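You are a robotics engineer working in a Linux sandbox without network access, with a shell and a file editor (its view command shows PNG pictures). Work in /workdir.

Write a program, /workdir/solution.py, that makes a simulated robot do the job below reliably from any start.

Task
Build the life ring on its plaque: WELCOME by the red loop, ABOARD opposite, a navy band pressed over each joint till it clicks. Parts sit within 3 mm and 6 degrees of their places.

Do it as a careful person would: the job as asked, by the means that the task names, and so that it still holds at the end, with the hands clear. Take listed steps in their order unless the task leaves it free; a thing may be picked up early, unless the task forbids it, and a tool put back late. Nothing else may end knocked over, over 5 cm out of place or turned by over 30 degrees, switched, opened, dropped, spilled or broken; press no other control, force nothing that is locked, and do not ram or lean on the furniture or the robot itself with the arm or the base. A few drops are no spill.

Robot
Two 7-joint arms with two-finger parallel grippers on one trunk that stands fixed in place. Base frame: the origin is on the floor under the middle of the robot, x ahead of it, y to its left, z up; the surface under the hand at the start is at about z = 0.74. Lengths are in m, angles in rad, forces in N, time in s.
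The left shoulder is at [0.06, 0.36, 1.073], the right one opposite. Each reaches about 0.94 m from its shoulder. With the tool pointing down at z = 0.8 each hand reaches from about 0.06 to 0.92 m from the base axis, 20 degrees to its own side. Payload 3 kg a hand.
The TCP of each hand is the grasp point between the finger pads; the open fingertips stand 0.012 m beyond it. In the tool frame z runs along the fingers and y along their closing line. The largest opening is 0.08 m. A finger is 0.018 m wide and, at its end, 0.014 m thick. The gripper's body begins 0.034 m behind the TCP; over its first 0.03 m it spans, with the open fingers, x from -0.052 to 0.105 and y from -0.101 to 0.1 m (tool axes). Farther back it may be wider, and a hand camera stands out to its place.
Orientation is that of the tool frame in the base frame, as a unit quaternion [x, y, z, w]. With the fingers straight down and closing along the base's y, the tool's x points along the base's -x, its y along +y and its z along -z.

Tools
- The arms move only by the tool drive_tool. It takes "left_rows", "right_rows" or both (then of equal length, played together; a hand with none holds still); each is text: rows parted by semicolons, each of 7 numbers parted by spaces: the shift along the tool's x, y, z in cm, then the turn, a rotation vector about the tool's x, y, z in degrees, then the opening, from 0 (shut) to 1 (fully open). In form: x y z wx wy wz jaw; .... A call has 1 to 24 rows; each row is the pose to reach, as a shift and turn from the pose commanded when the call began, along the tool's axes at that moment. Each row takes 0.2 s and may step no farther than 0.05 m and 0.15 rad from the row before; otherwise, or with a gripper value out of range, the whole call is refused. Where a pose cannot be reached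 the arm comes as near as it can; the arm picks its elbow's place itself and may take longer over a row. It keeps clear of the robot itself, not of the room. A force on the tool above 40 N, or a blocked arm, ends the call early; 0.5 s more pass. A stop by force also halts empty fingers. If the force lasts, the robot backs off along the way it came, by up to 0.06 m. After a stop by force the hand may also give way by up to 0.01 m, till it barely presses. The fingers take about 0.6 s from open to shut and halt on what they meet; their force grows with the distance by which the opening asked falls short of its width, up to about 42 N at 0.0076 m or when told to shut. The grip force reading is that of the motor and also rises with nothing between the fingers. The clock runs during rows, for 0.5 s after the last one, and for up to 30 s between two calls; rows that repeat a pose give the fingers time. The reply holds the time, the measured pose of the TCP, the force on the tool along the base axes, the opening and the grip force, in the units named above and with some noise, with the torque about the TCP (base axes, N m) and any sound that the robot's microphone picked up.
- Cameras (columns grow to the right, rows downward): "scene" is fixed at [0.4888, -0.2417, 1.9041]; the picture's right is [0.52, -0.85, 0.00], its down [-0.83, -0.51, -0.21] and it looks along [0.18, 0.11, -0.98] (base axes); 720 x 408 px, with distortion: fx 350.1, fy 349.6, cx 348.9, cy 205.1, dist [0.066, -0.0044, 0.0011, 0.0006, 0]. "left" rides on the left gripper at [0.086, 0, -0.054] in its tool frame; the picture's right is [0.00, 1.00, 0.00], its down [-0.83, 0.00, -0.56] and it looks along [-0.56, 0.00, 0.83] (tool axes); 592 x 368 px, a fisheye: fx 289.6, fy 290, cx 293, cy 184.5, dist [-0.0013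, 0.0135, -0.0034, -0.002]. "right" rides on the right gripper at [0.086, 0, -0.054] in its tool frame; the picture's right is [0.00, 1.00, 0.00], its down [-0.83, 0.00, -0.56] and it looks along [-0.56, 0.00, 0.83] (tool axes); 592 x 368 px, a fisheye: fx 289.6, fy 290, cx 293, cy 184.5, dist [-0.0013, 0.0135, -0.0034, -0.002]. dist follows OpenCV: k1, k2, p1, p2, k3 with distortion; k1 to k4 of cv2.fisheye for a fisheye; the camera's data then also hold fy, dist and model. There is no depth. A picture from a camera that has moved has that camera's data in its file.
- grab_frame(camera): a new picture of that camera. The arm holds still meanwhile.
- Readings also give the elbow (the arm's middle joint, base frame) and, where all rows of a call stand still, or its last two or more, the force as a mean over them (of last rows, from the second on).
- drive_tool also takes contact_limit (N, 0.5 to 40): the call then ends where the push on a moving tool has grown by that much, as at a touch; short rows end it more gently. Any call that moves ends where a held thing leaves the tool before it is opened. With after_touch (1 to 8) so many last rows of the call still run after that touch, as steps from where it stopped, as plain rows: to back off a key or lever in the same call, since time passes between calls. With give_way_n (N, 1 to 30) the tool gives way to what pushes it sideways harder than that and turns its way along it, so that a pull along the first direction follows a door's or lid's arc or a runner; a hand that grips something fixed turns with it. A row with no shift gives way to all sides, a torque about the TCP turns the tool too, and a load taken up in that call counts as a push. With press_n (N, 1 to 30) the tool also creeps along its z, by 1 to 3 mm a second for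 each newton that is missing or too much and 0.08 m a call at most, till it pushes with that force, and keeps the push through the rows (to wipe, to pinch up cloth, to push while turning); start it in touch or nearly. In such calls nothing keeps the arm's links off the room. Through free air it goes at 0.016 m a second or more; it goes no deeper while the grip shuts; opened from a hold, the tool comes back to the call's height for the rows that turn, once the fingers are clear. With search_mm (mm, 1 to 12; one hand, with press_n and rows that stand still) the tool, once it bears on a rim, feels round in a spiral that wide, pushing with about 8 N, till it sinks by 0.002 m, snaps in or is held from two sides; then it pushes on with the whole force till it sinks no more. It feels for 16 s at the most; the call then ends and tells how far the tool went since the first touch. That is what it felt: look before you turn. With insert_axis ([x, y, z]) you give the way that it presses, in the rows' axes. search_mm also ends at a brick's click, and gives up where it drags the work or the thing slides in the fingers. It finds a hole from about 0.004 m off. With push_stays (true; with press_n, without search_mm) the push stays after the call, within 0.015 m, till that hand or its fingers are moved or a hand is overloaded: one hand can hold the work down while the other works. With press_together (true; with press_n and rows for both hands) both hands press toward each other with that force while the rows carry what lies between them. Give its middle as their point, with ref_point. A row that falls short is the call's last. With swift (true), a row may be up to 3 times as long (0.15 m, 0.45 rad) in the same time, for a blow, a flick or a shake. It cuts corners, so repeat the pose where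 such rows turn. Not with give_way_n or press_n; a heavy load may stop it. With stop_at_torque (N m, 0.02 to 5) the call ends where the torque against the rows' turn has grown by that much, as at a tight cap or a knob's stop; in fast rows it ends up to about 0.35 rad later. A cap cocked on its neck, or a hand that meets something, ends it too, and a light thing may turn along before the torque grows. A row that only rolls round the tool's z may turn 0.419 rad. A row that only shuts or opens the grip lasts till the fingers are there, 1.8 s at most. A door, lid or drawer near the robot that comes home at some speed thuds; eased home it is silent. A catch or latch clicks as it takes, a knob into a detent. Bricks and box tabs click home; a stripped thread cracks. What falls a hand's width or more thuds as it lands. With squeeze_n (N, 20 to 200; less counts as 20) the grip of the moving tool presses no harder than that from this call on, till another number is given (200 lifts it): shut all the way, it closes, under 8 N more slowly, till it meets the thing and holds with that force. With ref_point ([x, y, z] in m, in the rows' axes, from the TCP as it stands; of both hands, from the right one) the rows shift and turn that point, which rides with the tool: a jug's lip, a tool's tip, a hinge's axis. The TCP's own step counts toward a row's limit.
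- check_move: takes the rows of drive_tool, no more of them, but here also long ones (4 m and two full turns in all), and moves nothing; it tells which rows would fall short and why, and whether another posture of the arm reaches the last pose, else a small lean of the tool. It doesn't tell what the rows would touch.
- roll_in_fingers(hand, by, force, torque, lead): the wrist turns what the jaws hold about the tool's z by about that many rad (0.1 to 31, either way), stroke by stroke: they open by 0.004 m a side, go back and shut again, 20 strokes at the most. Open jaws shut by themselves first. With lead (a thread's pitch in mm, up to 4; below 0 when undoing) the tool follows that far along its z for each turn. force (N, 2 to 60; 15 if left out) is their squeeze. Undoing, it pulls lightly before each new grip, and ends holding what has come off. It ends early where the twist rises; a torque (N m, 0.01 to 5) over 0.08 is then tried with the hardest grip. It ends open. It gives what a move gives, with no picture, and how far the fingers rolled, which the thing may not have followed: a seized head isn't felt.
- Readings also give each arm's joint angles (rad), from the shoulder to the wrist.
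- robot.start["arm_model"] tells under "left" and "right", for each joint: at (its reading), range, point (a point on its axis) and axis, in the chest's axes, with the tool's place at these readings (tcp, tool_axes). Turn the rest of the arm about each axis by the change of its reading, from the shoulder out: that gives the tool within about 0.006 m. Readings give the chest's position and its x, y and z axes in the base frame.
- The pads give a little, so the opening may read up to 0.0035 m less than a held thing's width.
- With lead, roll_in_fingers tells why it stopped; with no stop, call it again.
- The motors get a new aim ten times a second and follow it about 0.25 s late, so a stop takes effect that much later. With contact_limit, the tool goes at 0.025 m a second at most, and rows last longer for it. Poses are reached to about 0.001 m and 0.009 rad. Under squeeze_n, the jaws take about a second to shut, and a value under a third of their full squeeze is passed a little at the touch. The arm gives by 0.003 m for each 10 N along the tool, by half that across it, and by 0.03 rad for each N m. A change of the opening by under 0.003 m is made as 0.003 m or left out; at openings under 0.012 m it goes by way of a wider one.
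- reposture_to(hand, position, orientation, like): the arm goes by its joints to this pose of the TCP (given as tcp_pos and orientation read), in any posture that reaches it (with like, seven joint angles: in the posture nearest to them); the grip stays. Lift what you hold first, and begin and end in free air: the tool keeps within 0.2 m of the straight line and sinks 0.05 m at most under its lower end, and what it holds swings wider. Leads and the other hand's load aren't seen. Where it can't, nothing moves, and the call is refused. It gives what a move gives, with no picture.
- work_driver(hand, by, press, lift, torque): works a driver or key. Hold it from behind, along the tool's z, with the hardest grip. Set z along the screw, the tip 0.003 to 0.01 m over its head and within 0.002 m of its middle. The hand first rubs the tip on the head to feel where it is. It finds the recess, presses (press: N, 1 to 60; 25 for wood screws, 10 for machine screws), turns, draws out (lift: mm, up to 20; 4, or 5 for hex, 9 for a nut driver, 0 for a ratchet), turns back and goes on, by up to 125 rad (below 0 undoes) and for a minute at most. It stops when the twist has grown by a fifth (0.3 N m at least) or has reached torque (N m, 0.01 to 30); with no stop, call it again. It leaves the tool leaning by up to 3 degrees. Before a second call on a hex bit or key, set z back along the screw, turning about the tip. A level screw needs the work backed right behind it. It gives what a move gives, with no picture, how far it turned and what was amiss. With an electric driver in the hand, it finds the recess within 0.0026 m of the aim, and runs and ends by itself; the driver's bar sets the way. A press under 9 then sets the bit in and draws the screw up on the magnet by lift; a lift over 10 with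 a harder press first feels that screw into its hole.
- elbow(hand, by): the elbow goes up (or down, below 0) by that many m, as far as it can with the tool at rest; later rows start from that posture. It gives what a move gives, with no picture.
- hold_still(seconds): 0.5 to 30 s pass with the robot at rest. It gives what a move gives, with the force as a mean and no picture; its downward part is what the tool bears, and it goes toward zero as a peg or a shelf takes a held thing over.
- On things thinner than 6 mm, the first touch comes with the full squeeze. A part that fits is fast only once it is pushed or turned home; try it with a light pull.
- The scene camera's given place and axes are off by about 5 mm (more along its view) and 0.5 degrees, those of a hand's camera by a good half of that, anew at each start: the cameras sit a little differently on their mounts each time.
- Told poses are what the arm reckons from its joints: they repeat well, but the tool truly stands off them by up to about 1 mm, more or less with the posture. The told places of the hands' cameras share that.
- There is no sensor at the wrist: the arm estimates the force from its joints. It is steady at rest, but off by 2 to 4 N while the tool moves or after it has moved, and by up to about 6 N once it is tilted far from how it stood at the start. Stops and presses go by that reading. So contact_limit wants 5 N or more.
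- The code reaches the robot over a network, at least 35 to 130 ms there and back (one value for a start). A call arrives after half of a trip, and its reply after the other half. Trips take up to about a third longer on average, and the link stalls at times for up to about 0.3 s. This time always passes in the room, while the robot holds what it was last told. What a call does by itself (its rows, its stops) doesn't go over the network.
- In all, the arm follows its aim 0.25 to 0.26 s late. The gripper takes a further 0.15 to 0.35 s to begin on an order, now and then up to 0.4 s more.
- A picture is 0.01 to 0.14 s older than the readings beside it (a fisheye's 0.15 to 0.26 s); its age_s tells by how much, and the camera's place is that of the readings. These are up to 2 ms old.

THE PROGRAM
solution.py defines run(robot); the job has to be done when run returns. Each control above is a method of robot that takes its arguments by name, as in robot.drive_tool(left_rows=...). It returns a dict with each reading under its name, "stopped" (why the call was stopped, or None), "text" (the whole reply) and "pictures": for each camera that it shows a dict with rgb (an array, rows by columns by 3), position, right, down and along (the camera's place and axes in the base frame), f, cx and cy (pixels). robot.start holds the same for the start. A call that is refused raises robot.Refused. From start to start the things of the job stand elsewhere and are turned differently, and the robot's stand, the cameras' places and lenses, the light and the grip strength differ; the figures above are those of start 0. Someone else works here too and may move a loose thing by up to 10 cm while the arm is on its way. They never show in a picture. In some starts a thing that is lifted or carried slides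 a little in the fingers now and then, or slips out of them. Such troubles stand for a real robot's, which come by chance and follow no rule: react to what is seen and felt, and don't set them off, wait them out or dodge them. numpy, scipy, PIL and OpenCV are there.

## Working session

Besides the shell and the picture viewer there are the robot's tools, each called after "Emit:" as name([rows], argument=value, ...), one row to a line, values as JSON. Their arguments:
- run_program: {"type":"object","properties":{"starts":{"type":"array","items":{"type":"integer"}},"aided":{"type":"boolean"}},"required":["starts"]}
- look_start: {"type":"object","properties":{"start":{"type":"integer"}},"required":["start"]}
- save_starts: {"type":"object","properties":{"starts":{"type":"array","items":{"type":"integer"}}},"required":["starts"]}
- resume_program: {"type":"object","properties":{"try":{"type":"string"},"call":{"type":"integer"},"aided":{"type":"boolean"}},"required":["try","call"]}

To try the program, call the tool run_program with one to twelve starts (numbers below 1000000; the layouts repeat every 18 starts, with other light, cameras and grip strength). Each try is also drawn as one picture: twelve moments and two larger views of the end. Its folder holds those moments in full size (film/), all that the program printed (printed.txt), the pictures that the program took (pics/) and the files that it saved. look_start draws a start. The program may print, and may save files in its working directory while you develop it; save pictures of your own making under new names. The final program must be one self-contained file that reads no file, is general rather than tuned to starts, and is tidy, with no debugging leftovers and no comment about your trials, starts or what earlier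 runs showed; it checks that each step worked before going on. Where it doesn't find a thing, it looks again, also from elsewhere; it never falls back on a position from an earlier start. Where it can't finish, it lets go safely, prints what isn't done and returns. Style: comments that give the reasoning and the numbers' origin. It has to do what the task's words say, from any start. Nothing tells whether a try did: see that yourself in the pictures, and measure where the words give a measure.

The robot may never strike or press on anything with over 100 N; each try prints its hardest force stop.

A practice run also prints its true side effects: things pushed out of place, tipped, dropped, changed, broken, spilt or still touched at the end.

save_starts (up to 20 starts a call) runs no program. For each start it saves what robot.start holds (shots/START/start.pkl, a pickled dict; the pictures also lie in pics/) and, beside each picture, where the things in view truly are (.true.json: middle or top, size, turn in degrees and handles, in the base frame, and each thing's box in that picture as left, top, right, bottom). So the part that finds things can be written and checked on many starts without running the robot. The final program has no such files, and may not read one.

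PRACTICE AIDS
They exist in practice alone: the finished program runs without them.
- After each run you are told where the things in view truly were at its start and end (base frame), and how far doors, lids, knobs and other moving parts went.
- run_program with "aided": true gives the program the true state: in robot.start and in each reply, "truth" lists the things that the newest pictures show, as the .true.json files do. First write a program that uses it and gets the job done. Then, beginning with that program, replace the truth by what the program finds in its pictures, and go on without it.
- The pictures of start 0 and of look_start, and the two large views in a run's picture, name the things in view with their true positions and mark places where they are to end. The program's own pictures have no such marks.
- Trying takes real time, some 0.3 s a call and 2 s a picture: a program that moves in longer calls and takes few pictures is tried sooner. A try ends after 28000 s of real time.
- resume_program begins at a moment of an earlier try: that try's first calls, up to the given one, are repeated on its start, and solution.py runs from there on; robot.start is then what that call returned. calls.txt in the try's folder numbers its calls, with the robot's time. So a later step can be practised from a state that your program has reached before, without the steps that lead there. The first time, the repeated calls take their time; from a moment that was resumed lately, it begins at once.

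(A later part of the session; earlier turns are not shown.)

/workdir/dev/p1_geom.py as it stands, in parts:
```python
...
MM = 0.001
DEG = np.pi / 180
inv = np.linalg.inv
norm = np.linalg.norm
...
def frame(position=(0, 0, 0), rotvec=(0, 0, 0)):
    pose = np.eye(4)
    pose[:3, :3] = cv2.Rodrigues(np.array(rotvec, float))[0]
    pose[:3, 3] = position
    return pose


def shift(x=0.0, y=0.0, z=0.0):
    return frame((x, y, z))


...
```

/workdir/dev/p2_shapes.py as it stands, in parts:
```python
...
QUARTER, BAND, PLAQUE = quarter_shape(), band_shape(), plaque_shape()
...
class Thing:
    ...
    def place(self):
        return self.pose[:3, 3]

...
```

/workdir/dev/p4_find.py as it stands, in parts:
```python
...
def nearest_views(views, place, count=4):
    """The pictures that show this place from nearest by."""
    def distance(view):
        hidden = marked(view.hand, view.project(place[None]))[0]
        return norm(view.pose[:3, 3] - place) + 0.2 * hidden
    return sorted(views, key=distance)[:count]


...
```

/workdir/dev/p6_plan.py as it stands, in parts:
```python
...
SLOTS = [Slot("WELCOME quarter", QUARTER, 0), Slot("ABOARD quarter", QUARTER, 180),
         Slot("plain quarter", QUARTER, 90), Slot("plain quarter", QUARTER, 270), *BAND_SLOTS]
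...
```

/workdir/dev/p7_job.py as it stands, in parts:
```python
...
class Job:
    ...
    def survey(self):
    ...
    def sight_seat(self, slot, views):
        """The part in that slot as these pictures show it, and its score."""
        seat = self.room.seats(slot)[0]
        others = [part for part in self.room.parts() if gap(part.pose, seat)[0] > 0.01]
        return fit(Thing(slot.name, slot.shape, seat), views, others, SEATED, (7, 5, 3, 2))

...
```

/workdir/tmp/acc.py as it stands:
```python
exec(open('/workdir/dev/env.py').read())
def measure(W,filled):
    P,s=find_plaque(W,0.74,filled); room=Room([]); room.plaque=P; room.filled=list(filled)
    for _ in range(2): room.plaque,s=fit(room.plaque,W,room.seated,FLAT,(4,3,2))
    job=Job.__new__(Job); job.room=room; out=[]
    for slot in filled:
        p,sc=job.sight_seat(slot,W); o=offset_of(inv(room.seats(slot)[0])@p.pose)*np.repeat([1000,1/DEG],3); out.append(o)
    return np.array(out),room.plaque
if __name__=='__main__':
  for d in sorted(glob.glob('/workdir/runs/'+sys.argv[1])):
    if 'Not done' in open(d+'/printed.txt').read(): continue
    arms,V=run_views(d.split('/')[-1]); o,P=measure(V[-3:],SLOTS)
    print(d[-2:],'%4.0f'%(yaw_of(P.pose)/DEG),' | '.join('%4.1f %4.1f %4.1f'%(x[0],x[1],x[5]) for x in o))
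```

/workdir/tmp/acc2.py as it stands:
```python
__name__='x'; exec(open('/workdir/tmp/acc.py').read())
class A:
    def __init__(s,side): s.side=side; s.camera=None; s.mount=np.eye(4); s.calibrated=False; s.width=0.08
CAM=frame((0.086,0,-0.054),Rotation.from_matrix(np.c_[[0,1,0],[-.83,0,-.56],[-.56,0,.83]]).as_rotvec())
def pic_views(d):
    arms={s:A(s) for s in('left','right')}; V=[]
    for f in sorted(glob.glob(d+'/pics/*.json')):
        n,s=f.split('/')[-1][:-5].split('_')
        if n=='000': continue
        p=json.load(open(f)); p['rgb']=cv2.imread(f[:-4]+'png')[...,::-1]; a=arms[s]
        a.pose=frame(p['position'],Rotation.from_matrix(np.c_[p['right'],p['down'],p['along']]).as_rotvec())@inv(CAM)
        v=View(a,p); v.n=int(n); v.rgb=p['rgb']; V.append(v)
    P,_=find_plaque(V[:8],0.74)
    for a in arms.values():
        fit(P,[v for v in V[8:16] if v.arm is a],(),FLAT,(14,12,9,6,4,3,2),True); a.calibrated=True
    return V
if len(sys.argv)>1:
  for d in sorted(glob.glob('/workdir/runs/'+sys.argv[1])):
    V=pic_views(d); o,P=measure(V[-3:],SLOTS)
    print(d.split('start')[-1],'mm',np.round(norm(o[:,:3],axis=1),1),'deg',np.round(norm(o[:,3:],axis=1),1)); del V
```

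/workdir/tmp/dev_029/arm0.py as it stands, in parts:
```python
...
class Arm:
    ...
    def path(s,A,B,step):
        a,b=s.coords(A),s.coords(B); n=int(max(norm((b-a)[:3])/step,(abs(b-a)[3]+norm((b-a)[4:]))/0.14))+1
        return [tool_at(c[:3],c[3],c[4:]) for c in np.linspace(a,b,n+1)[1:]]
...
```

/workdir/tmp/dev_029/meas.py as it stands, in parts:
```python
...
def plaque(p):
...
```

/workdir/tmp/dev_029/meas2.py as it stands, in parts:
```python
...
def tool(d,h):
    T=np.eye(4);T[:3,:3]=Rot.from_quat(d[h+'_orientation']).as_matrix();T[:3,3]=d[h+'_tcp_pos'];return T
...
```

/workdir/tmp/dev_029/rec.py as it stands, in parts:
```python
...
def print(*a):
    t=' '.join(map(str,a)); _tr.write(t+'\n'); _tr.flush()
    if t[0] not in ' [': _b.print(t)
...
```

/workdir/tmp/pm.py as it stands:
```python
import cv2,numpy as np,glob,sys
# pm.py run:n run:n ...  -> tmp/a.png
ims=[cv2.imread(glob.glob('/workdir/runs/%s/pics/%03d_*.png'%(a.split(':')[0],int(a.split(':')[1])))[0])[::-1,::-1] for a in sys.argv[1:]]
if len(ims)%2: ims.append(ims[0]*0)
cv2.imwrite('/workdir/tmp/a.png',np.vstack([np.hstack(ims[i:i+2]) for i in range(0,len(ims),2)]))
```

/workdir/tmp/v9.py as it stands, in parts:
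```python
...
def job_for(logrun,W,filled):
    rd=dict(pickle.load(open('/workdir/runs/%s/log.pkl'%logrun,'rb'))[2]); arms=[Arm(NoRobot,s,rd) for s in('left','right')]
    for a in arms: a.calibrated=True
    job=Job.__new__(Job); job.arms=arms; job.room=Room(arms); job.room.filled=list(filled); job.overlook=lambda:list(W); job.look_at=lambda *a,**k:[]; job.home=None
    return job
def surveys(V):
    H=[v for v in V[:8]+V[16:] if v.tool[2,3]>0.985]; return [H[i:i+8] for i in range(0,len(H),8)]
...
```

Emit:
run_program(starts=[126,127,128,129,130,131,132,133,134,135,136,137])

```text
start 126: the program ran to its end; ended at 601 s after 379 calls; force stops 0; side effects: none; picture: runs/041_start126/film.png
truly, at the start (base frame, m): round plaque middle [0.711, -0.033, 0.753], turned 90.0 degrees; welcome ring quarter middle [0.843, 0.424, 0.763], turned 93.0 degrees; aboard ring quarter middle [0.698, 0.431, 0.763], turned 174.0 degrees; plain ring quarter middle [0.878, -0.369, 0.763], turned 179.0 degrees; plain ring quarter middle [0.666, -0.487, 0.763], turned 68.0 degrees; navy band middle [0.865, 0.227, 0.765], turned 83.0 degrees; navy band middle [0.656, 0.199, 0.761], turned -126.0 degrees; navy band middle [0.887, -0.236, 0.761], turned -168.0 degrees; navy band middle [0.683, -0.309, 0.765], turned 46.0 degrees; life ring parts board middle [0.791, 0.322, 0.744], turned -101.0 degrees; life ring parts board middle [0.759, -0.383, 0.744], turned -94.0 degrees
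truly, at the end (base frame, m): round plaque middle [0.705, -0.032, 0.753], turned 90.0 degrees; welcome ring quarter middle [0.645, -0.032, 0.768], turned 90.0 degrees; aboard ring quarter middle [0.801, -0.032, 0.768], turned -90.0 degrees; plain ring quarter middle [0.723, 0.047, 0.768], turned 0.0 degrees; plain ring quarter middle [0.723, -0.111, 0.768], turned 180.0 degrees; navy band middle [0.661, 0.029, 0.77], turned -90.0 degrees; navy band middle [0.785, 0.03, 0.77], turned 179.0 degrees; navy band middle [0.661, -0.094, 0.77], turned 0.0 degrees; navy band middle [0.785, -0.094, 0.77], turned 91.0 degrees; life ring parts board middle [0.759, -0.383, 0.744], turned -94.0 degrees
Looking again: the band is not where it was seen.
The life ring is built: all parts were seen in their places, and the bands clicked.

start 127: the program ran to its end; ended at 639 s after 395 calls; force stops 0; side effects: none; picture: runs/041_start127/film.png
truly, at the start (base frame, m): round plaque middle [0.783, -0.029, 0.753], turned -94.0 degrees; welcome ring quarter middle [0.855, 0.364, 0.761], turned 77.0 degrees; aboard ring quarter middle [0.676, 0.446, 0.763], turned -28.0 degrees; plain ring quarter middle [0.883, -0.502, 0.763], turned -128.0 degrees; plain ring quarter middle [0.724, -0.46, 0.763], turned -84.0 degrees; navy band middle [0.827, 0.158, 0.761], turned 12.0 degrees; navy band middle [0.664, 0.166, 0.765], turned 108.0 degrees; navy band middle [0.795, -0.203, 0.753], turned 14.0 degrees; navy band middle [0.708, -0.25, 0.765], turned -101.0 degrees; life ring parts board middle [0.732, 0.298, 0.744], turned -83.0 degrees; life ring parts board middle [0.78, -0.38, 0.744], turned -90.0 degrees
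truly, at the end (base frame, m): round plaque middle [0.778, -0.029, 0.753], turned -95.0 degrees; welcome ring quarter middle [0.838, -0.034, 0.768], turned -95.0 degrees; aboard ring quarter middle [0.683, -0.02, 0.768], turned 86.0 degrees; plain ring quarter middle [0.766, 0.051, 0.768], turned -4.0 degrees; plain ring quarter middle [0.753, -0.105, 0.768], turned 174.0 degrees; navy band middle [0.704, 0.04, 0.77], turned -95.0 degrees; navy band middle [0.826, 0.03, 0.77], turned -5.0 degrees; navy band middle [0.694, -0.083, 0.77], turned -5.0 degrees; navy band middle [0.816, -0.094, 0.77], turned -95.0 degrees; life ring parts board middle [0.732, 0.298, 0.744], turned -83.0 degrees
The life ring is built: all parts were seen in their places, and the bands clicked.

start 128: the program ran to its end; ended at 537 s after 336 calls; force stops 0; side effects: none; picture: runs/041_start128/film.png
truly, at the start (base frame, m): round plaque middle [0.617, 0.066, 0.753], turned -87.0 degrees; welcome ring quarter middle [0.662, 0.473, 0.763], turned -118.0 degrees; aboard ring quarter middle [0.51, 0.479, 0.761], turned -120.0 degrees; plain ring quarter middle [0.692, -0.347, 0.763], turned -57.0 degrees; plain ring quarter middle [0.562, -0.349, 0.763], turned 89.0 degrees; navy band middle [0.755, 0.27, 0.761], turned -26.0 degrees; navy band middle [0.609, 0.254, 0.761], turned 61.0 degrees; navy band middle [0.74, -0.213, 0.765], turned 179.0 degrees; navy band middle [0.598, -0.141, 0.761], turned -84.0 degrees; life ring parts board middle [0.64, 0.399, 0.744], turned -93.0 degrees; life ring parts board middle [0.646, -0.303, 0.744], turned -94.0 degrees; leaflet middle [0.91, 0.065, 0.873], turned -90.0 degrees
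truly, at the end (base frame, m): round plaque middle [0.598, 0.066, 0.753], turned -87.0 degrees; welcome ring quarter middle [0.659, 0.07, 0.768], turned -87.0 degrees; aboard ring quarter middle [0.502, 0.062, 0.768], turned 93.0 degrees; plain ring quarter middle [0.576, 0.144, 0.768], turned 2.0 degrees; plain ring quarter middle [0.584, -0.013, 0.768], turned -178.0 degrees; navy band middle [0.514, 0.124, 0.77], turned -87.0 degrees; navy band middle [0.638, 0.13, 0.77], turned 3.0 degrees; navy band middle [0.522, 0.001, 0.77], turned 2.0 degrees; navy band middle [0.646, 0.007, 0.77], turned -87.0 degrees; life ring parts board middle [0.646, -0.303, 0.744], turned -94.0 degrees; life ring parts board middle [0.64, 0.399, 0.744], turned -93.0 degrees
Looking again: something slipped from the right hand.
The life ring is built: all parts were seen in their places, and the bands clicked.

start 129: the program ran to its end; ended at 832 s after 511 calls; force stops 0; side effects: none; picture: runs/041_start129/film.png
truly, at the start (base frame, m): round plaque middle [0.667, -0.03, 0.753], turned 87.0 degrees; welcome ring quarter middle [0.867, 0.427, 0.763], turned -104.0 degrees; aboard ring quarter middle [0.676, 0.384, 0.763], turned -30.0 degrees; plain ring quarter middle [0.83, -0.505, 0.763], turned -21.0 degrees; plain ring quarter middle [0.673, -0.502, 0.763], turned 78.0 degrees; navy band middle [0.843, 0.164, 0.765], turned -167.0 degrees; navy band middle [0.66, 0.194, 0.761], turned -92.0 degrees; navy band middle [0.809, -0.363, 0.765], turned 0.0 degrees; navy band middle [0.687, -0.246, 0.761], turned -14.0 degrees; life ring parts board middle [0.777, 0.289, 0.744], turned -90.0 degrees; life ring parts board middle [0.74, -0.408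, 0.744], turned -86.0 degrees
truly, at the end (base frame, m): round plaque middle [0.66, -0.025, 0.753], turned 88.0 degrees; welcome ring quarter middle [0.6, -0.023, 0.768], turned 88.0 degrees; aboard ring quarter middle [0.756, -0.029, 0.768], turned -92.0 degrees; plain ring quarter middle [0.681, 0.053, 0.768], turned -2.0 degrees; plain ring quarter middle [0.675, -0.104, 0.768], turned 177.0 degrees; navy band middle [0.619, 0.038, 0.77], turned 88.0 degrees; navy band middle [0.743, 0.034, 0.77], turned 178.0 degrees; navy band middle [0.614, -0.085, 0.77], turned 177.0 degrees; navy band middle [0.737, -0.09, 0.77], turned 88.0 degrees; life ring parts board middle [0.74, -0.408, 0.744], turned -86.0 degrees
Looking again: something slipped from the right hand.
Looking again: the upturned quarter has shifted in the fingers.
Looking again: the ABOARD quarter does not sit in its place.
Looking again: the ABOARD quarter is not where it was seen.
The life ring is built: all parts were seen in their places, and the bands clicked.

start 130: the program ran to its end; ended at 727 s after 431 calls; force stops 0; side effects: none; picture: runs/041_start130/film.png
truly, at the start (base frame, m): round plaque middle [0.752, -0.043, 0.753], turned -88.0 degrees; welcome ring quarter middle [0.858, 0.324, 0.763], turned -22.0 degrees; aboard ring quarter middle [0.667, 0.393, 0.763], turned 77.0 degrees; plain ring quarter middle [0.858, -0.469, 0.763], turned -99.0 degrees; plain ring quarter middle [0.693, -0.435, 0.763], turned -2.0 degrees; navy band middle [0.835, 0.192, 0.761], turned -83.0 degrees; navy band middle [0.677, 0.267, 0.765], turned -100.0 degrees; navy band middle [0.849, -0.264, 0.765], turned -44.0 degrees; navy band middle [0.723,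 -0.304, 0.765], turned 169.0 degrees; life ring parts board middle [0.756, 0.35, 0.744], turned -92.0 degrees; life ring parts board middle [0.803, -0.4, 0.744], turned -99.0 degrees
truly, at the end (base frame, m): round plaque middle [0.747, -0.04, 0.753], turned -91.0 degrees; welcome ring quarter middle [0.807, -0.041, 0.768], turned -91.0 degrees; aboard ring quarter middle [0.652, -0.039, 0.768], turned 89.0 degrees; plain ring quarter middle [0.729, 0.039, 0.768], turned 0.0 degrees; plain ring quarter middle [0.728, -0.118, 0.768], turned 178.0 degrees; navy band middle [0.669, 0.022, 0.77], turned 88.0 degrees; navy band middle [0.791, 0.022, 0.77], turned 179.0 degrees; navy band middle [0.666, -0.1, 0.77], turned 178.0 degrees; navy band middle [0.789, -0.103, 0.77], turned -91.0 degrees; life ring parts board middle [0.756, 0.35, 0.744], turned -92.0 degrees
Looking again: something slipped from the right hand.
The life ring is built: all parts were seen in their places, and the bands clicked.

start 131: the program ran to its end; ended at 578 s after 363 calls; force stops 0; side effects: none; picture: runs/041_start131/film.png
truly, at the start (base frame, m): round plaque middle [0.647, 0.059, 0.753], turned -88.0 degrees; welcome ring quarter middle [0.78, 0.457, 0.763], turned 132.0 degrees; aboard ring quarter middle [0.599, 0.46, 0.763], turned 143.0 degrees; plain ring quarter middle [0.785, -0.372, 0.763], turned -125.0 degrees; plain ring quarter middle [0.603, -0.418, 0.763], turned -153.0 degrees; navy band middle [0.726, 0.325, 0.765], turned -58.0 degrees; navy band middle [0.582, 0.274, 0.761], turned 110.0 degrees; navy band middle [0.81, -0.187, 0.761], turned 161.0 degrees; navy band middle [0.596, -0.129, 0.761], turned -159.0 degrees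; life ring parts board middle [0.699, -0.274, 0.744], turned -87.0 degrees; life ring parts board middle [0.703, 0.418, 0.744], turned -93.0 degrees; leaflet middle [0.96, 0.065, 0.873], turned -90.0 degrees
truly, at the end (base frame, m): round plaque middle [0.644, 0.056, 0.753], turned -87.0 degrees; welcome ring quarter middle [0.705, 0.059, 0.768], turned -86.0 degrees; aboard ring quarter middle [0.548, 0.051, 0.768], turned 94.0 degrees; plain ring quarter middle [0.621, 0.134, 0.768], turned 3.0 degrees; plain ring quarter middle [0.631, -0.024, 0.768], turned -177.0 degrees; navy band middle [0.561, 0.114, 0.77], turned -88.0 degrees; navy band middle [0.683, 0.12, 0.77], turned 3.0 degrees; navy band middle [0.692, -0.004, 0.77], turned -87.0 degrees; navy band middle [0.568, -0.01, 0.77], turned 2.0 degrees; life ring parts board middle [0.699, -0.274, 0.744], turned -87.0 degrees; shredded paper tuft middle [0.378, -0.716, 0.983], turned -60.0 degrees; life ring parts board middle [0.703, 0.418, 0.744], turned -93.0 degrees; left small pail handle middle [0.397, -0.758, 0.929], turned to -0.0 degrees (shut 0.0, open 266.0)
truly, parts that move: left small pail handle turns from 0 (shut) to 266 (open) degrees: -0 at the start, -0 to -0 on the way, -0 at the end
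Looking again: something slipped from the right hand.
The life ring is built: all parts were seen in their places, and the bands clicked.

start 132: the program ran to its end; ended at 744 s after 454 calls; force stops 0; side effects: none; picture: runs/041_start132/film.png
truly, at the start (base frame, m): round plaque middle [0.718, 0.03, 0.753], turned -77.0 degrees; welcome ring quarter middle [0.836, 0.519, 0.763], turned 45.0 degrees; aboard ring quarter middle [0.655, 0.471, 0.763], turned -49.0 degrees; plain ring quarter middle [0.84, -0.407, 0.761], turned 129.0 degrees; plain ring quarter middle [0.629, -0.44, 0.763], turned -94.0 degrees; navy band middle [0.748, 0.261, 0.765], turned -161.0 degrees; navy band middle [0.629, 0.276, 0.761], turned 146.0 degrees; navy band middle [0.706, -0.177, 0.761], turned -173.0 degrees; navy band middle [0.632, -0.183, 0.761], turned -177.0 degrees; life ring parts board middle [0.73, 0.369, 0.744], turned -89.0 degrees; life ring parts board middle [0.697, -0.329, 0.744], turned -83.0 degrees
truly, at the end (base frame, m): round plaque middle [0.714, 0.029, 0.753], turned -78.0 degrees; welcome ring quarter middle [0.772, 0.041, 0.768], turned -78.0 degrees; aboard ring quarter middle [0.62, 0.008, 0.768], turned 102.0 degrees; plain ring quarter middle [0.711, -0.052, 0.768], turned -169.0 degrees; plain ring quarter middle [0.679, 0.101, 0.768], turned 12.0 degrees; navy band middle [0.623, 0.072, 0.77], turned 101.0 degrees; navy band middle [0.743, 0.098, 0.77], turned 13.0 degrees; navy band middle [0.768, -0.023, 0.77], turned -78.0 degrees; navy band middle [0.647, -0.048, 0.77], turned 11.0 degrees; life ring parts board middle [0.697, -0.329, 0.744], turned -83.0 degrees; life ring parts board middle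 [0.73, 0.369, 0.744], turned -89.0 degrees
truly, parts that move: left small pail handle turns from 0 (shut) to 266 (open) degrees: -0 at the start, -0 to -0 on the way, -0 at the end
Looking again: something slipped from the left hand.
Looking again: something slipped from the right hand.
Looking again: something slipped from the right hand.
The life ring is built: all parts were seen in their places, and the bands clicked.

start 133: the program ran to its end; ended at 536 s after 325 calls; force stops 0; side effects: none; picture: runs/041_start133/film.png
truly, at the start (base frame, m): round plaque middle [0.699, 0.006, 0.753], turned -97.0 degrees; welcome ring quarter middle [0.792, 0.416, 0.763], turned -87.0 degrees; aboard ring quarter middle [0.655, 0.456, 0.763], turned 35.0 degrees; plain ring quarter middle [0.854, -0.447, 0.763], turned 81.0 degrees; plain ring quarter middle [0.673, -0.406, 0.763], turned 93.0 degrees; navy band middle [0.794, 0.261, 0.765], turned -132.0 degrees; navy band middle [0.642, 0.247, 0.765], turned -60.0 degrees; navy band middle [0.849, -0.304, 0.765], turned 108.0 degrees; navy band middle [0.715, -0.232, 0.765], turned -142.0 degrees; life ring parts board middle [0.729, 0.353, 0.744], turned -87.0 degrees; life ring parts board middle [0.754, -0.332, 0.744], turned -97.0 degrees
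truly, at the end (base frame, m): round plaque middle [0.696, 0.005, 0.753], turned -97.0 degrees; welcome ring quarter middle [0.755, -0.001, 0.768], turned -96.0 degrees; aboard ring quarter middle [0.601, 0.016, 0.768], turned 83.0 degrees; plain ring quarter middle [0.686, 0.085, 0.768], turned -6.0 degrees; plain ring quarter middle [0.668, -0.071, 0.768], turned 173.0 degrees; navy band middle [0.746, 0.062, 0.77], turned 174.0 degrees; navy band middle [0.624, 0.076, 0.77], turned 83.0 degrees; navy band middle [0.609, -0.047, 0.77], turned 173.0 degrees; navy band middle [0.732, -0.061, 0.77], turned -97.0 degrees; life ring parts board middle [0.729, 0.353, 0.744], turned -87.0 degrees; life ring parts board middle [0.754, -0.332, 0.744], turned -97.0 degrees
Looking again: the ABOARD quarter is not where it was seen.
The life ring is built: all parts were seen in their places, and the bands clicked.

start 134: the program ran to its end; ended at 729 s after 443 calls; force stops 0; side effects: none; picture: runs/041_start134/film.png
truly, at the start (base frame, m): round plaque middle [0.598, 0.056, 0.753], turned -88.0 degrees; welcome ring quarter middle [0.674, 0.53, 0.763], turned 100.0 degrees; aboard ring quarter middle [0.528, 0.512, 0.763], turned 94.0 degrees; plain ring quarter middle [0.655, -0.418, 0.763], turned 96.0 degrees; plain ring quarter middle [0.535, -0.409, 0.763], turned -69.0 degrees; navy band middle [0.7, 0.376, 0.765], turned -62.0 degrees; navy band middle [0.543, 0.273, 0.765], turned -47.0 degrees; navy band middle [0.737, -0.148, 0.761], turned -48.0 degrees; navy band middle [0.517, -0.172, 0.765], turned -138.0 degrees; life ring parts board middle [0.613, -0.283, 0.744], turned -88.0 degrees; life ring parts board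 middle [0.607, 0.421, 0.744], turned -76.0 degrees; leaflet middle [0.901, 0.127, 0.873], turned -92.0 degrees
truly, at the end (base frame, m): round plaque middle [0.598, 0.056, 0.753], turned -88.0 degrees; welcome ring quarter middle [0.659, 0.058, 0.768], turned -88.0 degrees; aboard ring quarter middle [0.501, 0.053, 0.768], turned 92.0 degrees; plain ring quarter middle [0.577, 0.134, 0.768], turned 2.0 degrees; plain ring quarter middle [0.582, -0.024, 0.768], turned -179.0 degrees; navy band middle [0.64, 0.119, 0.77], turned -178.0 degrees; navy band middle [0.515, 0.115, 0.77], turned 92.0 degrees; navy band middle [0.644, -0.005, 0.77], turned -88.0 degrees; navy band middle [0.52, -0.009, 0.77], turned 2.0 degrees; life ring parts board middle [0.613, -0.283, 0.744], turned -88.0 degrees; life ring parts board middle [0.607, 0.421, 0.744], turned -76.0 degrees; left small pail handle middle [0.347, -0.758, 0.929], turned to -0.0 degrees (shut 0.0, open 266.0)
truly, parts that move: left small pail handle turns from 0 (shut) to 266 (open) degrees: -0 at the start, -0 to -0 on the way, -0 at the end
Looking again: something slipped from the left hand.
Looking again: something slipped from the left hand.
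Looking again: something slipped from the right hand.
Looking again: the band is not where it was seen.
The life ring is built: all parts were seen in their places, and the bands clicked.

start 135: the program ran to its end; ended at 789 s after 486 calls; force stops 0; side effects: none; picture: runs/041_start135/film.png
truly, at the start (base frame, m): round plaque middle [0.738, 0.007, 0.753], turned 92.0 degrees; welcome ring quarter middle [0.844, 0.44, 0.763], turned -69.0 degrees; aboard ring quarter middle [0.68, 0.441, 0.763], turned 68.0 degrees; plain ring quarter middle [0.81, -0.434, 0.763], turned 140.0 degrees; plain ring quarter middle [0.68, -0.449, 0.763], turned 92.0 degrees; navy band middle [0.895, 0.32, 0.765], turned 99.0 degrees; navy band middle [0.762, 0.325, 0.765], turned -137.0 degrees; navy band middle [0.847, -0.271, 0.761], turned 142.0 degrees; navy band middle [0.662, -0.247, 0.765], turned -124.0 degrees; life ring parts board middle [0.729, -0.315, 0.744], turned -91.0 degrees; life ring parts board middle [0.769, 0.367, 0.744], turned -68.0 degrees
truly, at the end (base frame, m): round plaque middle [0.735, 0.007, 0.753], turned 93.0 degrees; welcome ring quarter middle [0.674, 0.003, 0.768], turned 93.0 degrees; aboard ring quarter middle [0.83, 0.012, 0.768], turned -87.0 degrees; plain ring quarter middle [0.748, 0.087, 0.768], turned 3.0 degrees; plain ring quarter middle [0.757, -0.071, 0.768], turned -177.0 degrees; navy band middle [0.687, 0.066, 0.77], turned -87.0 degrees; navy band middle [0.811, 0.073, 0.77], turned -177.0 degrees; navy band middle [0.694, -0.057, 0.77], turned -177.0 degrees; navy band middle [0.817, -0.051, 0.77], turned -88.0 degrees; life ring parts board middle [0.729, -0.315, 0.744], turned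 -91.0 degrees
truly, parts that move: left small pail handle turns from 0 (shut) to 266 (open) degrees: -0 at the start, -0 to -0 on the way, -0 at the end
Looking again: something slipped from the right hand.
Looking again: something slipped from the right hand.
Looking again: something slipped from the right hand.
The life ring is built: all parts were seen in their places, and the bands clicked.

start 136: the program ran to its end; ended at 702 s after 407 calls; force stops 0; side effects: none; picture: runs/041_start136/film.png
truly, at the start (base frame, m): round plaque middle [0.668, -0.031, 0.753], turned 94.0 degrees; welcome ring quarter middle [0.799, 0.359, 0.762], turned 30.0 degrees; aboard ring quarter middle [0.557, 0.395, 0.763], turned 3.0 degrees; plain ring quarter middle [0.775, -0.452, 0.763], turned -151.0 degrees; plain ring quarter middle [0.596, -0.396, 0.763], turned -155.0 degrees; navy band middle [0.758, 0.168, 0.761], turned -79.0 degrees; navy band middle [0.594, 0.296, 0.765], turned 86.0 degrees; navy band middle [0.808, -0.315, 0.761], turned -22.0 degrees; navy band middle [0.673, -0.236, 0.765], turned 86.0 degrees; life ring parts board middle [0.665, 0.326, 0.744], turned -97.0 degrees; life ring parts board middle [0.691, -0.36, 0.744], turned -93.0 degrees
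truly, at the end (base frame, m): round plaque middle [0.662, -0.028, 0.753], turned 89.0 degrees; welcome ring quarter middle [0.601, -0.027, 0.768], turned 89.0 degrees; aboard ring quarter middle [0.758, -0.029, 0.768], turned -91.0 degrees; plain ring quarter middle [0.681, 0.051, 0.768], turned -1.0 degrees; plain ring quarter middle [0.679, -0.107, 0.768], turned 179.0 degrees; navy band middle [0.743, 0.033, 0.77], turned 180.0 degrees; navy band middle [0.619, 0.034, 0.77], turned -92.0 degrees; navy band middle [0.617, -0.089, 0.77], turned 179.0 degrees; navy band middle [0.741, -0.091, 0.77], turned 89.0 degrees; life ring parts board middle [0.665, 0.326, 0.744], turned -97.0 degrees; life ring parts board middle [0.691, -0.36, 0.744], turned -93.0 degrees
Looking again: the WELCOME quarter is not where it was seen.
Looking again: the left arm has no free way.
The life ring is built: all parts were seen in their places, and the bands clicked.

start 137: the program ran to its end; ended at 765 s after 449 calls; force stops 0; side effects: none; picture: runs/041_start137/film.png
truly, at the start (base frame, m): round plaque middle [0.608, 0.043, 0.753], turned 98.0 degrees; welcome ring quarter middle [0.826, 0.5, 0.762], turned -161.0 degrees; aboard ring quarter middle [0.611, 0.339, 0.763], turned -3.0 degrees; plain ring quarter middle [0.818, -0.339, 0.763], turned -86.0 degrees; plain ring quarter middle [0.676, -0.35, 0.763], turned 16.0 degrees; navy band middle [0.787, 0.332, 0.765], turned -50.0 degrees; navy band middle [0.664, 0.25, 0.765], turned 63.0 degrees; navy band middle [0.766, -0.187, 0.765], turned -3.0 degrees; navy band middle [0.626, -0.218, 0.761], turned 9.0 degrees; life ring parts board middle [0.696, 0.385, 0.744], turned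 -91.0 degrees; life ring parts board middle [0.749, -0.283, 0.744], turned -86.0 degrees
truly, at the end (base frame, m): round plaque middle [0.605, 0.038, 0.753], turned 99.0 degrees; welcome ring quarter middle [0.545, 0.029, 0.768], turned 99.0 degrees; aboard ring quarter middle [0.7, 0.053, 0.768], turned -81.0 degrees; plain ring quarter middle [0.61, 0.119, 0.768], turned 9.0 degrees; plain ring quarter middle [0.635, -0.037, 0.768], turned -171.0 degrees; navy band middle [0.551, 0.093, 0.77], turned 99.0 degrees; navy band middle [0.673, 0.112, 0.77], turned 8.0 degrees; navy band middle [0.694, -0.01, 0.77], turned 99.0 degrees; navy band middle [0.572, -0.03, 0.77], turned -172.0 degrees; life ring parts board middle [0.696, 0.385, 0.744], turned -91.0 degrees; life ring parts board middle [0.749, -0.283, 0.744], turned -86.0 degrees; left small pail handle middle [0.447, -0.758, 0.929], turned to -0.0 degrees (shut 0.0, open 266.0)
truly, parts that move: left small pail handle turns from 0 (shut) to 266 (open) degrees: -0 at the start, -0 to -0 on the way, -0 at the end
Looking again: something slipped from the left hand.
Looking again: something slipped from the left hand.
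Looking again: something slipped from the left hand.
Looking again: something slipped from the right hand.
The life ring is built: all parts were seen in their places, and the bands clicked.
```

```bash
cd /workdir && export OMP_NUM_THREADS=1 OPENBLAS_NUM_THREADS=1; grep -n "def measure" -A10 tmp/acc.py; cat > tmp/truth41.py <<'EOF'
import numpy as np
T={113:"643 56 -87 703 58 -87 547 52 93 621 133 3 628 -23 -178 683 120 -177 561 115 93 690 -4 -87 566 -8 3",
126:"705 -32 90 645 -32 90 801 -32 -90 723 47 0 723 -111 180 661 29 -90 785 30 179 661 -94 0 785 -94 91",
127:"778 -29 -95 838 -34 -95 683 -20 86 766 51 -4 753 -105 174 704 40 -95 826 30 -5 694 -83 -5 816 -94 -95",
128:"598 66 -87 659 70 -87 502 62 93 576 144 2 584 -13 -178 514 124 -87 638 130 3 522 1 2 646 7 -87",
129:"660 -25 88 600 -23 88 756 -29 -92 681 53 -2 675 -104 177 619 38 88 743 34 178 614 -85 177 737 -90 88",
130:"747 -40 -91 807 -41 -91 652 -39 89 729 39 0 728 -118 178 669 22 88 791 22 179 666 -100 178 789 -103 -91",
131:"644 56 -87 705 59 -86 548 51 94 621 134 3 631 -24 -177 561 114 -88 683 120 3 692 -4 -87 568 -10 2",
132:"714 29 -78 772 41 -78 620 8 102 711 -52 -169 679 101 12 623 72 101 743 98 13 768 -23 -78 647 -48 11",
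133:"696 5 -97 755 -1 -96 601 16 83 686 85 -6 668 -71 173 746 62 174 624 76 83 609 -47 173 732 -61 -97",
134:"598 56 -88 659 58 -88 501 53 92 577 134 2 582 -24 -179 640 119 -178 515 115 92 644 -5 -88 520 -9 2",
135:"735 7 93 674 3 93 830 12 -87 748 87 3 757 -71 -177 687 66 -87 811 73 -177 694 -57 -177 817 -51 -88",
136:"662 -28 89 601 -27 89 758 -29 -91 681 51 -1 679 -107 179 743 33 180 619 34 -92 617 -89 179 741 -91 89",
137:"605 38 99 545 29 99 700 53 -81 610 119 9 635 -37 -171 551 93 99 673 112 8 694 -10 99 572 -30 -172"}
T={k:np.array(v.split(),float).reshape(-1,3) for k,v in T.items()}
if __name__=='__main__':
  for k,t in T.items():
    z=t[:,0]+1j*t[:,1]; d=np.exp(1j*np.radians(t[0,2]+90)); rel=(z[1:]-z[0])/d+18.5
    seats=[[78.6],[-78.6]]+[[78.6j,-78.6j]]*2+[88*np.exp(1j*np.radians([45,135,225,315]))]*4
    print(k,np.round([abs(r-np.array(s)).min() for r,s in zip(rel,seats)],1),'max deg',abs((t[1:,2]-t[0,2]+45)%90-45).max())
EOF
python3 tmp/truth41.py; cat > tmp/acc3.py <<'EOF'
import sys; ks=[int(a) for a in sys.argv[1:]]; sys.argv[1:]=[]; sys.path.insert(0,'/workdir/tmp')
exec(open('/workdir/tmp/acc2.py').read())
from truth41 import T as TT
for k in ks:
    V=pic_views(glob.glob('/workdir/runs/04[01]_start%d'%k)[0]); t=TT[k][0]
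    P0=Thing('plaque',PLAQUE,frame((t[0]*MM,t[1]*MM,0.754),(0,0,(t[2]+90)*DEG))@shift(-0.0185))
    find_plaque_=find_plaque; find_plaque=lambda *a,**kw:(P0,1)
    o,P=measure(V[-3:],SLOTS); find_plaque=find_plaque_
    print(k,'mm',np.round(norm(o[:,:3],axis=1),1),'deg',np.round(norm(o[:,3:],axis=1).max(),1),flush=True); del V
EOF
(python3 tmp/acc3.py 113 126 127 128 129 130 131 > tmp/o1.txt 2>&1 & python3 tmp/acc3.py 132 133 134 135 136 137 > tmp/o2.txt 2>&1; wait); cat tmp/o1.txt tmp/o2.txt
```

```text
2:def measure(W,filled):
3-    P,s=find_plaque(W,0.74,filled); room=Room([]); room.plaque=P; room.filled=list(filled)
4-    for _ in range(2): room.plaque,s=fit(room.plaque,W,room.seated,FLAT,(4,3,2))
5-    job=Job.__new__(Job); job.room=room; out=[]
6-    for slot in filled:
7-        p,sc=job.sight_seat(slot,W); o=offset_of(inv(room.seats(slot)[0])@p.pose)*np.repeat([1000,1/DEG],3); out.append(o)
8-    return np.array(out),room.plaque
9-if __name__=='__main__':
10-  for d in sorted(glob.glob('/workdir/runs/'+sys.argv[1])):
11-    if 'Not done' in open(d+'/printed.txt').read(): continue
12-    arms,V=run_views(d.split('/')[-1]); o,P=measure(V[-3:],SLOTS)
113 [1.1 1.5 0.8 0.8 0.6 2.2 0.2 2.4] max deg 1.0
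126 [0.1 1.1 0.6 0.6 1.3 0.8 0.4 0.8] max deg 1.0
127 [0.3 1.8 0.4 0.7 1.  1.3 2.1 0.8] max deg 1.0
128 [1.3 1.5 0.8 0.6 0.2 0.6 1.9 1.4] max deg 1.0
129 [0.1 1.2 0.2 0.8 0.9 0.4 0.7 1.5] max deg 1.0
130 [0.1 2.2 0.9 0.9 2.3 1.  1.1 0.6] max deg 1.0
131 [1.  1.  0.6 1.5 0.9 1.5 1.1 1.4] max deg 1.0
132 [0.9 1.3 1.3 1.2 1.4 1.3 1.7 1.2] max deg 1.0
133 [1.5 1.6 1.2 0.2 1.1 0.8 0.7 1.1] max deg 1.0
134 [0.9 0.4 0.2 0.8 0.9 0.4 0.4 0.5] max deg 1.0
135 [1.3 2.  1.5 0.8 1.4 1.4 0.7 1.9] max deg 1.0
136 [0.9 1.3 1.1 0.2 0.8 1.  0.5 0.9] max deg 1.0
137 [0.8 0.9 1.1 0.6 1.1 2.  1.  0.5] max deg 1.0
113 mm [0.3 1.1 0.5 0.9 0.8 0.8 1.7 0.5] deg 0.9
126 mm [0.7 0.6 0.6 0.3 0.2 1.1 0.9 0.8] deg 1.0
127 mm [0.8 0.9 0.3 1.  1.  0.8 1.6 1.3] deg 1.0
128 mm [0.3 0.8 0.8 1.1 1.3 0.5 1.7 0.4] deg 1.0
129 mm [0.5 0.6 0.2 0.1 0.9 1.3 0.8 0.9] deg 1.0
130 mm [0.6 0.9 0.4 0.5 0.9 1.4 1.3 1.4] deg 1.2
131 mm [0.9 0.8 0.7 1.1 1.1 0.8 0.7 0.4] deg 1.2
132 mm [0.6 0.7 0.4 0.3 1.  1.3 1.1 1.4] deg 1.0
133 mm [0.1 1.  0.4 0.3 1.  0.8 0.5 0.8] deg 1.4
134 mm [0.7 0.6 0.4 0.8 0.5 0.5 0.7 0.6] deg 0.9
135 mm [1.  0.6 0.8 0.9 1.2 1.  0.9 0.2] deg 1.1
136 mm [1.  0.6 1.1 0.8 0.7 1.3 0.7 0.6] deg 0.9
137 mm [0.9 0.7 0.9 0.8 0.7 1.  1.5 0.4] deg 1.1
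```

View /workdir/runs/041_start129/film.png

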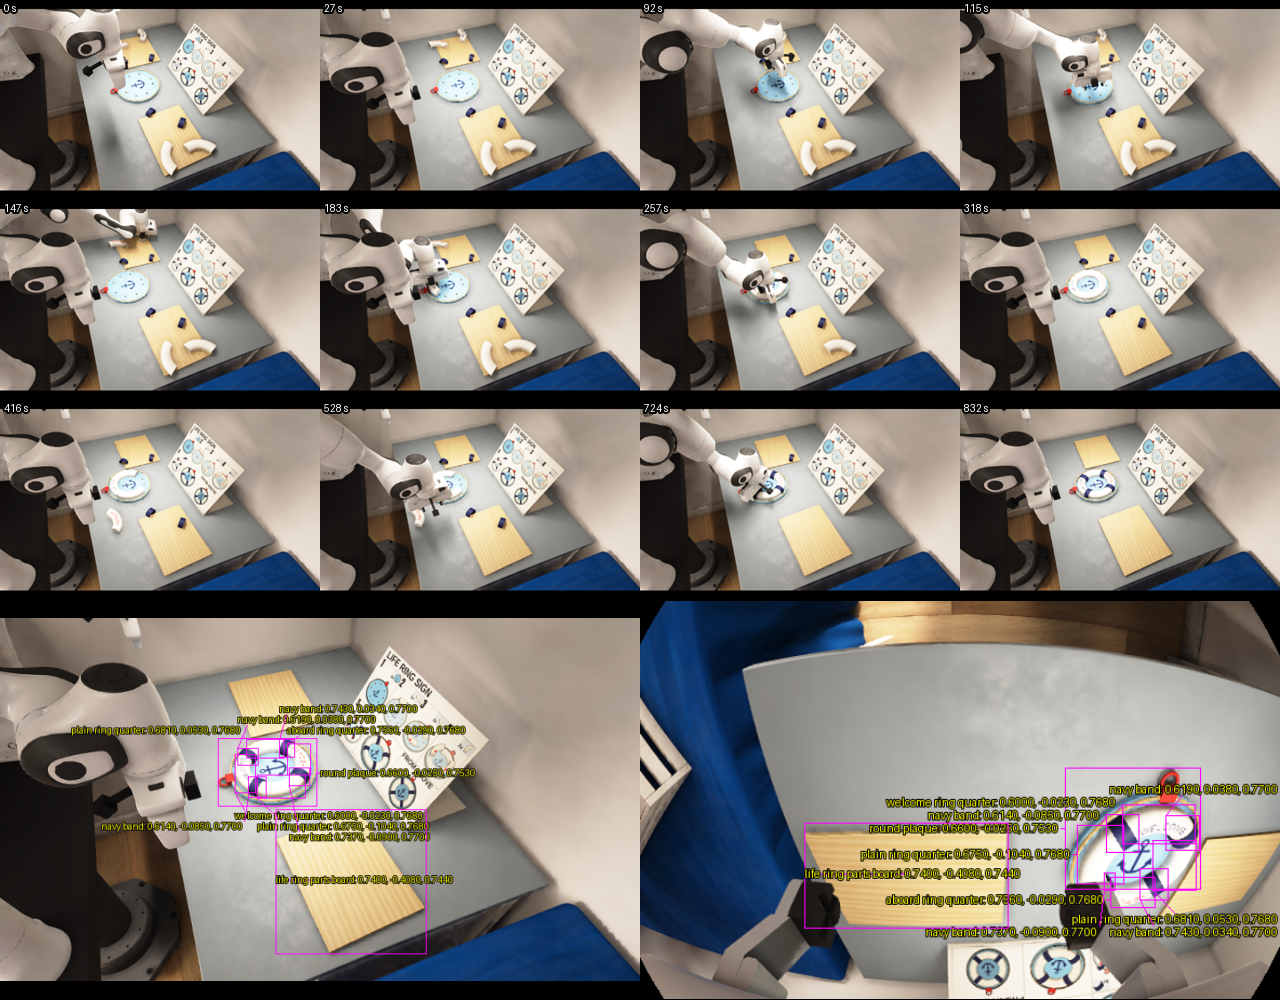

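```bash
cd /workdir && cat > tmp/v17.py <<'EOF'
import sys; sys.argv[1:]=[]
exec(open('/workdir/tmp/v9.py').read())
V=pic_views('/workdir/runs/041_start129'); D={v.n:v for v in V}
print([(v.n,v.arm.side[0],round(v.tool[2,3],2)) for v in V[16:75]])
W=surveys(V)[1]; print([v.n for v in W])
for filled in ([0,1,2],[0,1,3]):
  for EXACT in (0.9,0.8):
    job=job_for('032_start82',W,[SLOTS[i] for i in filled]); room=job.room; job.survey()
    print(filled,EXACT,PP(room.plaque.pose),[(p.name[:5],PP(inv(room.plaque.pose)@p.pose)) for p in room.loose if p.shape is QUARTER])
  near=nearest_views(W,room.plaque.place); print('  seats',[round(job.sight_seat(s,near)[1],2) for s in SLOTS[:4]])
EOF
python3 tmp/v17.py | sed 's/np.float64//g'
```

```text
[(65, 'r', (0.83)), (67, 'r', (0.8)), (75, 'r', (0.83)), (80, 'r', (0.84)), (82, 'r', (0.81)), (89, 'r', (0.84)), (95, 'l', (0.84)), (99, 'l', (0.83)), (101, 'l', (0.8)), (106, 'l', (0.82)), (116, 'l', (0.83)), (118, 'l', (0.79)), (123, 'l', (0.82)), (126, 'l', (0.82)), (129, 'l', (0.79)), (137, 'l', (0.84)), (142, 'l', (0.84)), (144, 'l', (0.8)), (149, 'l', (0.82)), (152, 'l', (0.82)), (155, 'l', (0.79)), (163, 'l', (0.84)), (169, 'r', (0.84)), (171, 'r', (0.8)), (175, 'r', (0.82)), (179, 'r', (0.82)), (182, 'r', (0.8)), (190, 'r', (0.85)), (194, 'r', (0.84)), (196, 'r', (0.8)), (201, 'r', (0.82)), (204, 'r', (0.82)), (215, 'r', (1.0)), (218, 'r', (1.0)), (222, 'r', (1.0)), (225, 'r', (1.03)), (228, 'l', (1.0)), (231, 'l', (1.0)), (234, 'l', (1.0)), (238, 'l', (1.03)), (243, 'r', (0.84)), (245, 'r', (0.81)), (249, 'r', (0.85)), (259, 'r', (1.0)), (262, 'r', (1.0)), (265, 'r', (1.0)), (269, 'r', (1.03)), (272, 'l', (1.0)), (275, 'l', (1.0)), (278, 'l', (1.0)), (281, 'l', (1.03)), (286, 'l', (0.84)), (288, 'l', (0.81)), (291, 'l', (0.77)),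 (297, 'l', (0.84)), (302, 'l', (0.91)), (305, 'l', (0.91)), (308, 'l', (0.91)), (311, 'l', (1.0))]
[215, 218, 222, 225, 228, 231, 234, 238]
[0, 1, 2] 0.9 [629.5, -14.1, 754.9] [0.0, 0.0, 175.8] [('uptur', '[56.6, 66.1, 6.6] [7.4, -1.9, -131.1]')]
[0, 1, 2] 0.8 [629.5, -14.1, 754.9] [0.0, 0.0, 175.8] [('uptur', '[56.6, 66.1, 6.6] [7.4, -1.9, -131.1]')]
  seats [(0.88), (0.91), (0.99), (0.99)]
[0, 1, 3] 0.9 [628.5, -14.1, 754.0] [-0.0, -0.0, 175.9] [('plain', '[-2.7, 88.3, 0.4] [-0.5, 0.6, 92.6]')]
[0, 1, 3] 0.8 [628.5, -14.1, 754.0] [-0.0, -0.0, 175.9] [('plain', '[-2.7, 88.3, 0.4] [-0.5, 0.6, 92.6]')]
  seats [(0.93), (0.97), (0.99), (0.99)]
```

```bash
cd /workdir && sed -n 158,190p dev/p2_shapes.py; python3 tmp/pm.py 041_start129:204 041_start129:243 041_start129:245 041_start129:249; cat > tmp/v18.py <<'EOF'
import sys; sys.argv[1:]=[]
exec(open('/workdir/tmp/v9.py').read())
V=pic_views('/workdir/runs/041_start136')
print([(v.n,v.arm.side[0],np.round(v.tool[:3,3],2).tolist()) for v in V[16:62] if v.tool[2,3]<0.985])
for W in surveys(V)[1:3]:
    job=job_for('032_start82',W,[]); room=job.room; job.survey()
    print(W[0].n,PP(room.plaque.pose),PP(room.leaflet),[(p.name[:5],PP(p.pose)) for p in room.loose if p.place[1]>0])
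EOF
python3 tmp/v18.py
```

```text
class Thing:
    def __init__(self, name, shape, pose):
        self.name, self.shape, self.pose = name, shape, pose

    @property
    def place(self):
        return self.pose[:3, 3]

    @property
    def cloud(self):
        return apply(self.pose, self.shape.cloud)

    @property
    def upturned(self):
        return self.pose[2, 2] < -0.5

    def at(self, pose):
        return Thing(self.name, self.shape, pose)

    def overlaps(self, other):
        """Whether two parts of a kind claim the same space, so that only one can be real."""
        if self.shape is not other.shape:
            return False
        if self.shape is BAND:
            return norm(self.cloud.mean(axis=0) - other.cloud.mean(axis=0)) < 0.018
        core = np.array([on_arc(angle)[:3, 3] + 0.014 * UP for angle in range(-35, 36, 10)])
        return in_quarter(apply(inv(other.pose) @ self.pose, core)).any()


[(68, 'r', [0.55, -0.04, 0.83]), (70, 'r', [0.55, -0.04, 0.8]), (77, 'r', [0.51, -0.04, 0.83]), (82, 'r', [0.51, -0.04, 0.83]), (84, 'r', [0.51, -0.04, 0.79]), (92, 'r', [0.47, -0.02, 0.83]), (98, 'l', [0.8, 0.37, 0.84]), (132, 'l', [0.86, 0.33, 0.83]), (134, 'l', [0.87, 0.34, 0.8]), (139, 'l', [0.88, 0.34, 0.82]), (178, 'l', [0.42, 0.26, 0.83]), (180, 'l', [0.42, 0.26, 0.8]), (184, 'l', [0.42, 0.26, 0.82]), (188, 'l', [0.52, -0.02, 0.82]), (191, 'l', [0.53, -0.02, 0.79]), (198, 'l', [0.52, -0.02, 0.85]), (203, 'l', [0.56, 0.4, 0.84]), (205, 'l', [0.56, 0.4, 0.81]), (209, 'l', [0.56, 0.4, 0.82]), (212, 'l', [0.7, -0.03, 0.82]), (216, 'l', [0.7, -0.03, 0.79]), (223, 'l', [0.7, -0.03, 0.85]), (229, 'r', [0.6, -0.4, 0.84]), (231, 'r', [0.6, -0.4, 0.8]), (235, 'r', [0.6, -0.4, 0.82]), (238, 'r', [0.61, -0.11, 0.82]), (241, 'r', [0.61, -0.11, 0.79]), (249, 'r',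 [0.61, -0.1, 0.84]), (253, 'r', [0.78, -0.46, 0.84]), (255, 'r', [0.78, -0.46, 0.8])]
104 [612.2, -23.6, 751.3] [0.1, -0.0, 179.2] [845.0, 5.0, 740.0] [0.0, 0.0, -1.0] [('ABOAR', '[556.1, 404.0, 749.3] [0.2, 0.2, 93.1]'), ('WELCO', '[870.4, 332.6, 738.9] [-1.0, -0.4, 122.8]'), ('band', '[593.8, 295.0, 749.1] [1.1, 0.1, 131.5]'), ('band', '[756.3, 168.8, 744.3] [11.5, 0.7, 147.4]')]
150 [612.2, -24.5, 754.2] [0.0, 0.0, 178.8] [845.0, 5.0, 740.0] [0.0, 0.0, -0.0] [('ABOAR', '[556.2, 404.2, 748.8] [-0.1, 0.0, 93.0]'), ('WELCO', '[419.3, 259.4, 740.7] [0.9, 0.3, 120.0]'), ('band', '[593.7, 294.8, 749.3] [-1.7, 0.6, 131.1]'), ('band', '[756.4, 168.8, 744.1] [10.7, -0.2, 146.8]')]
```

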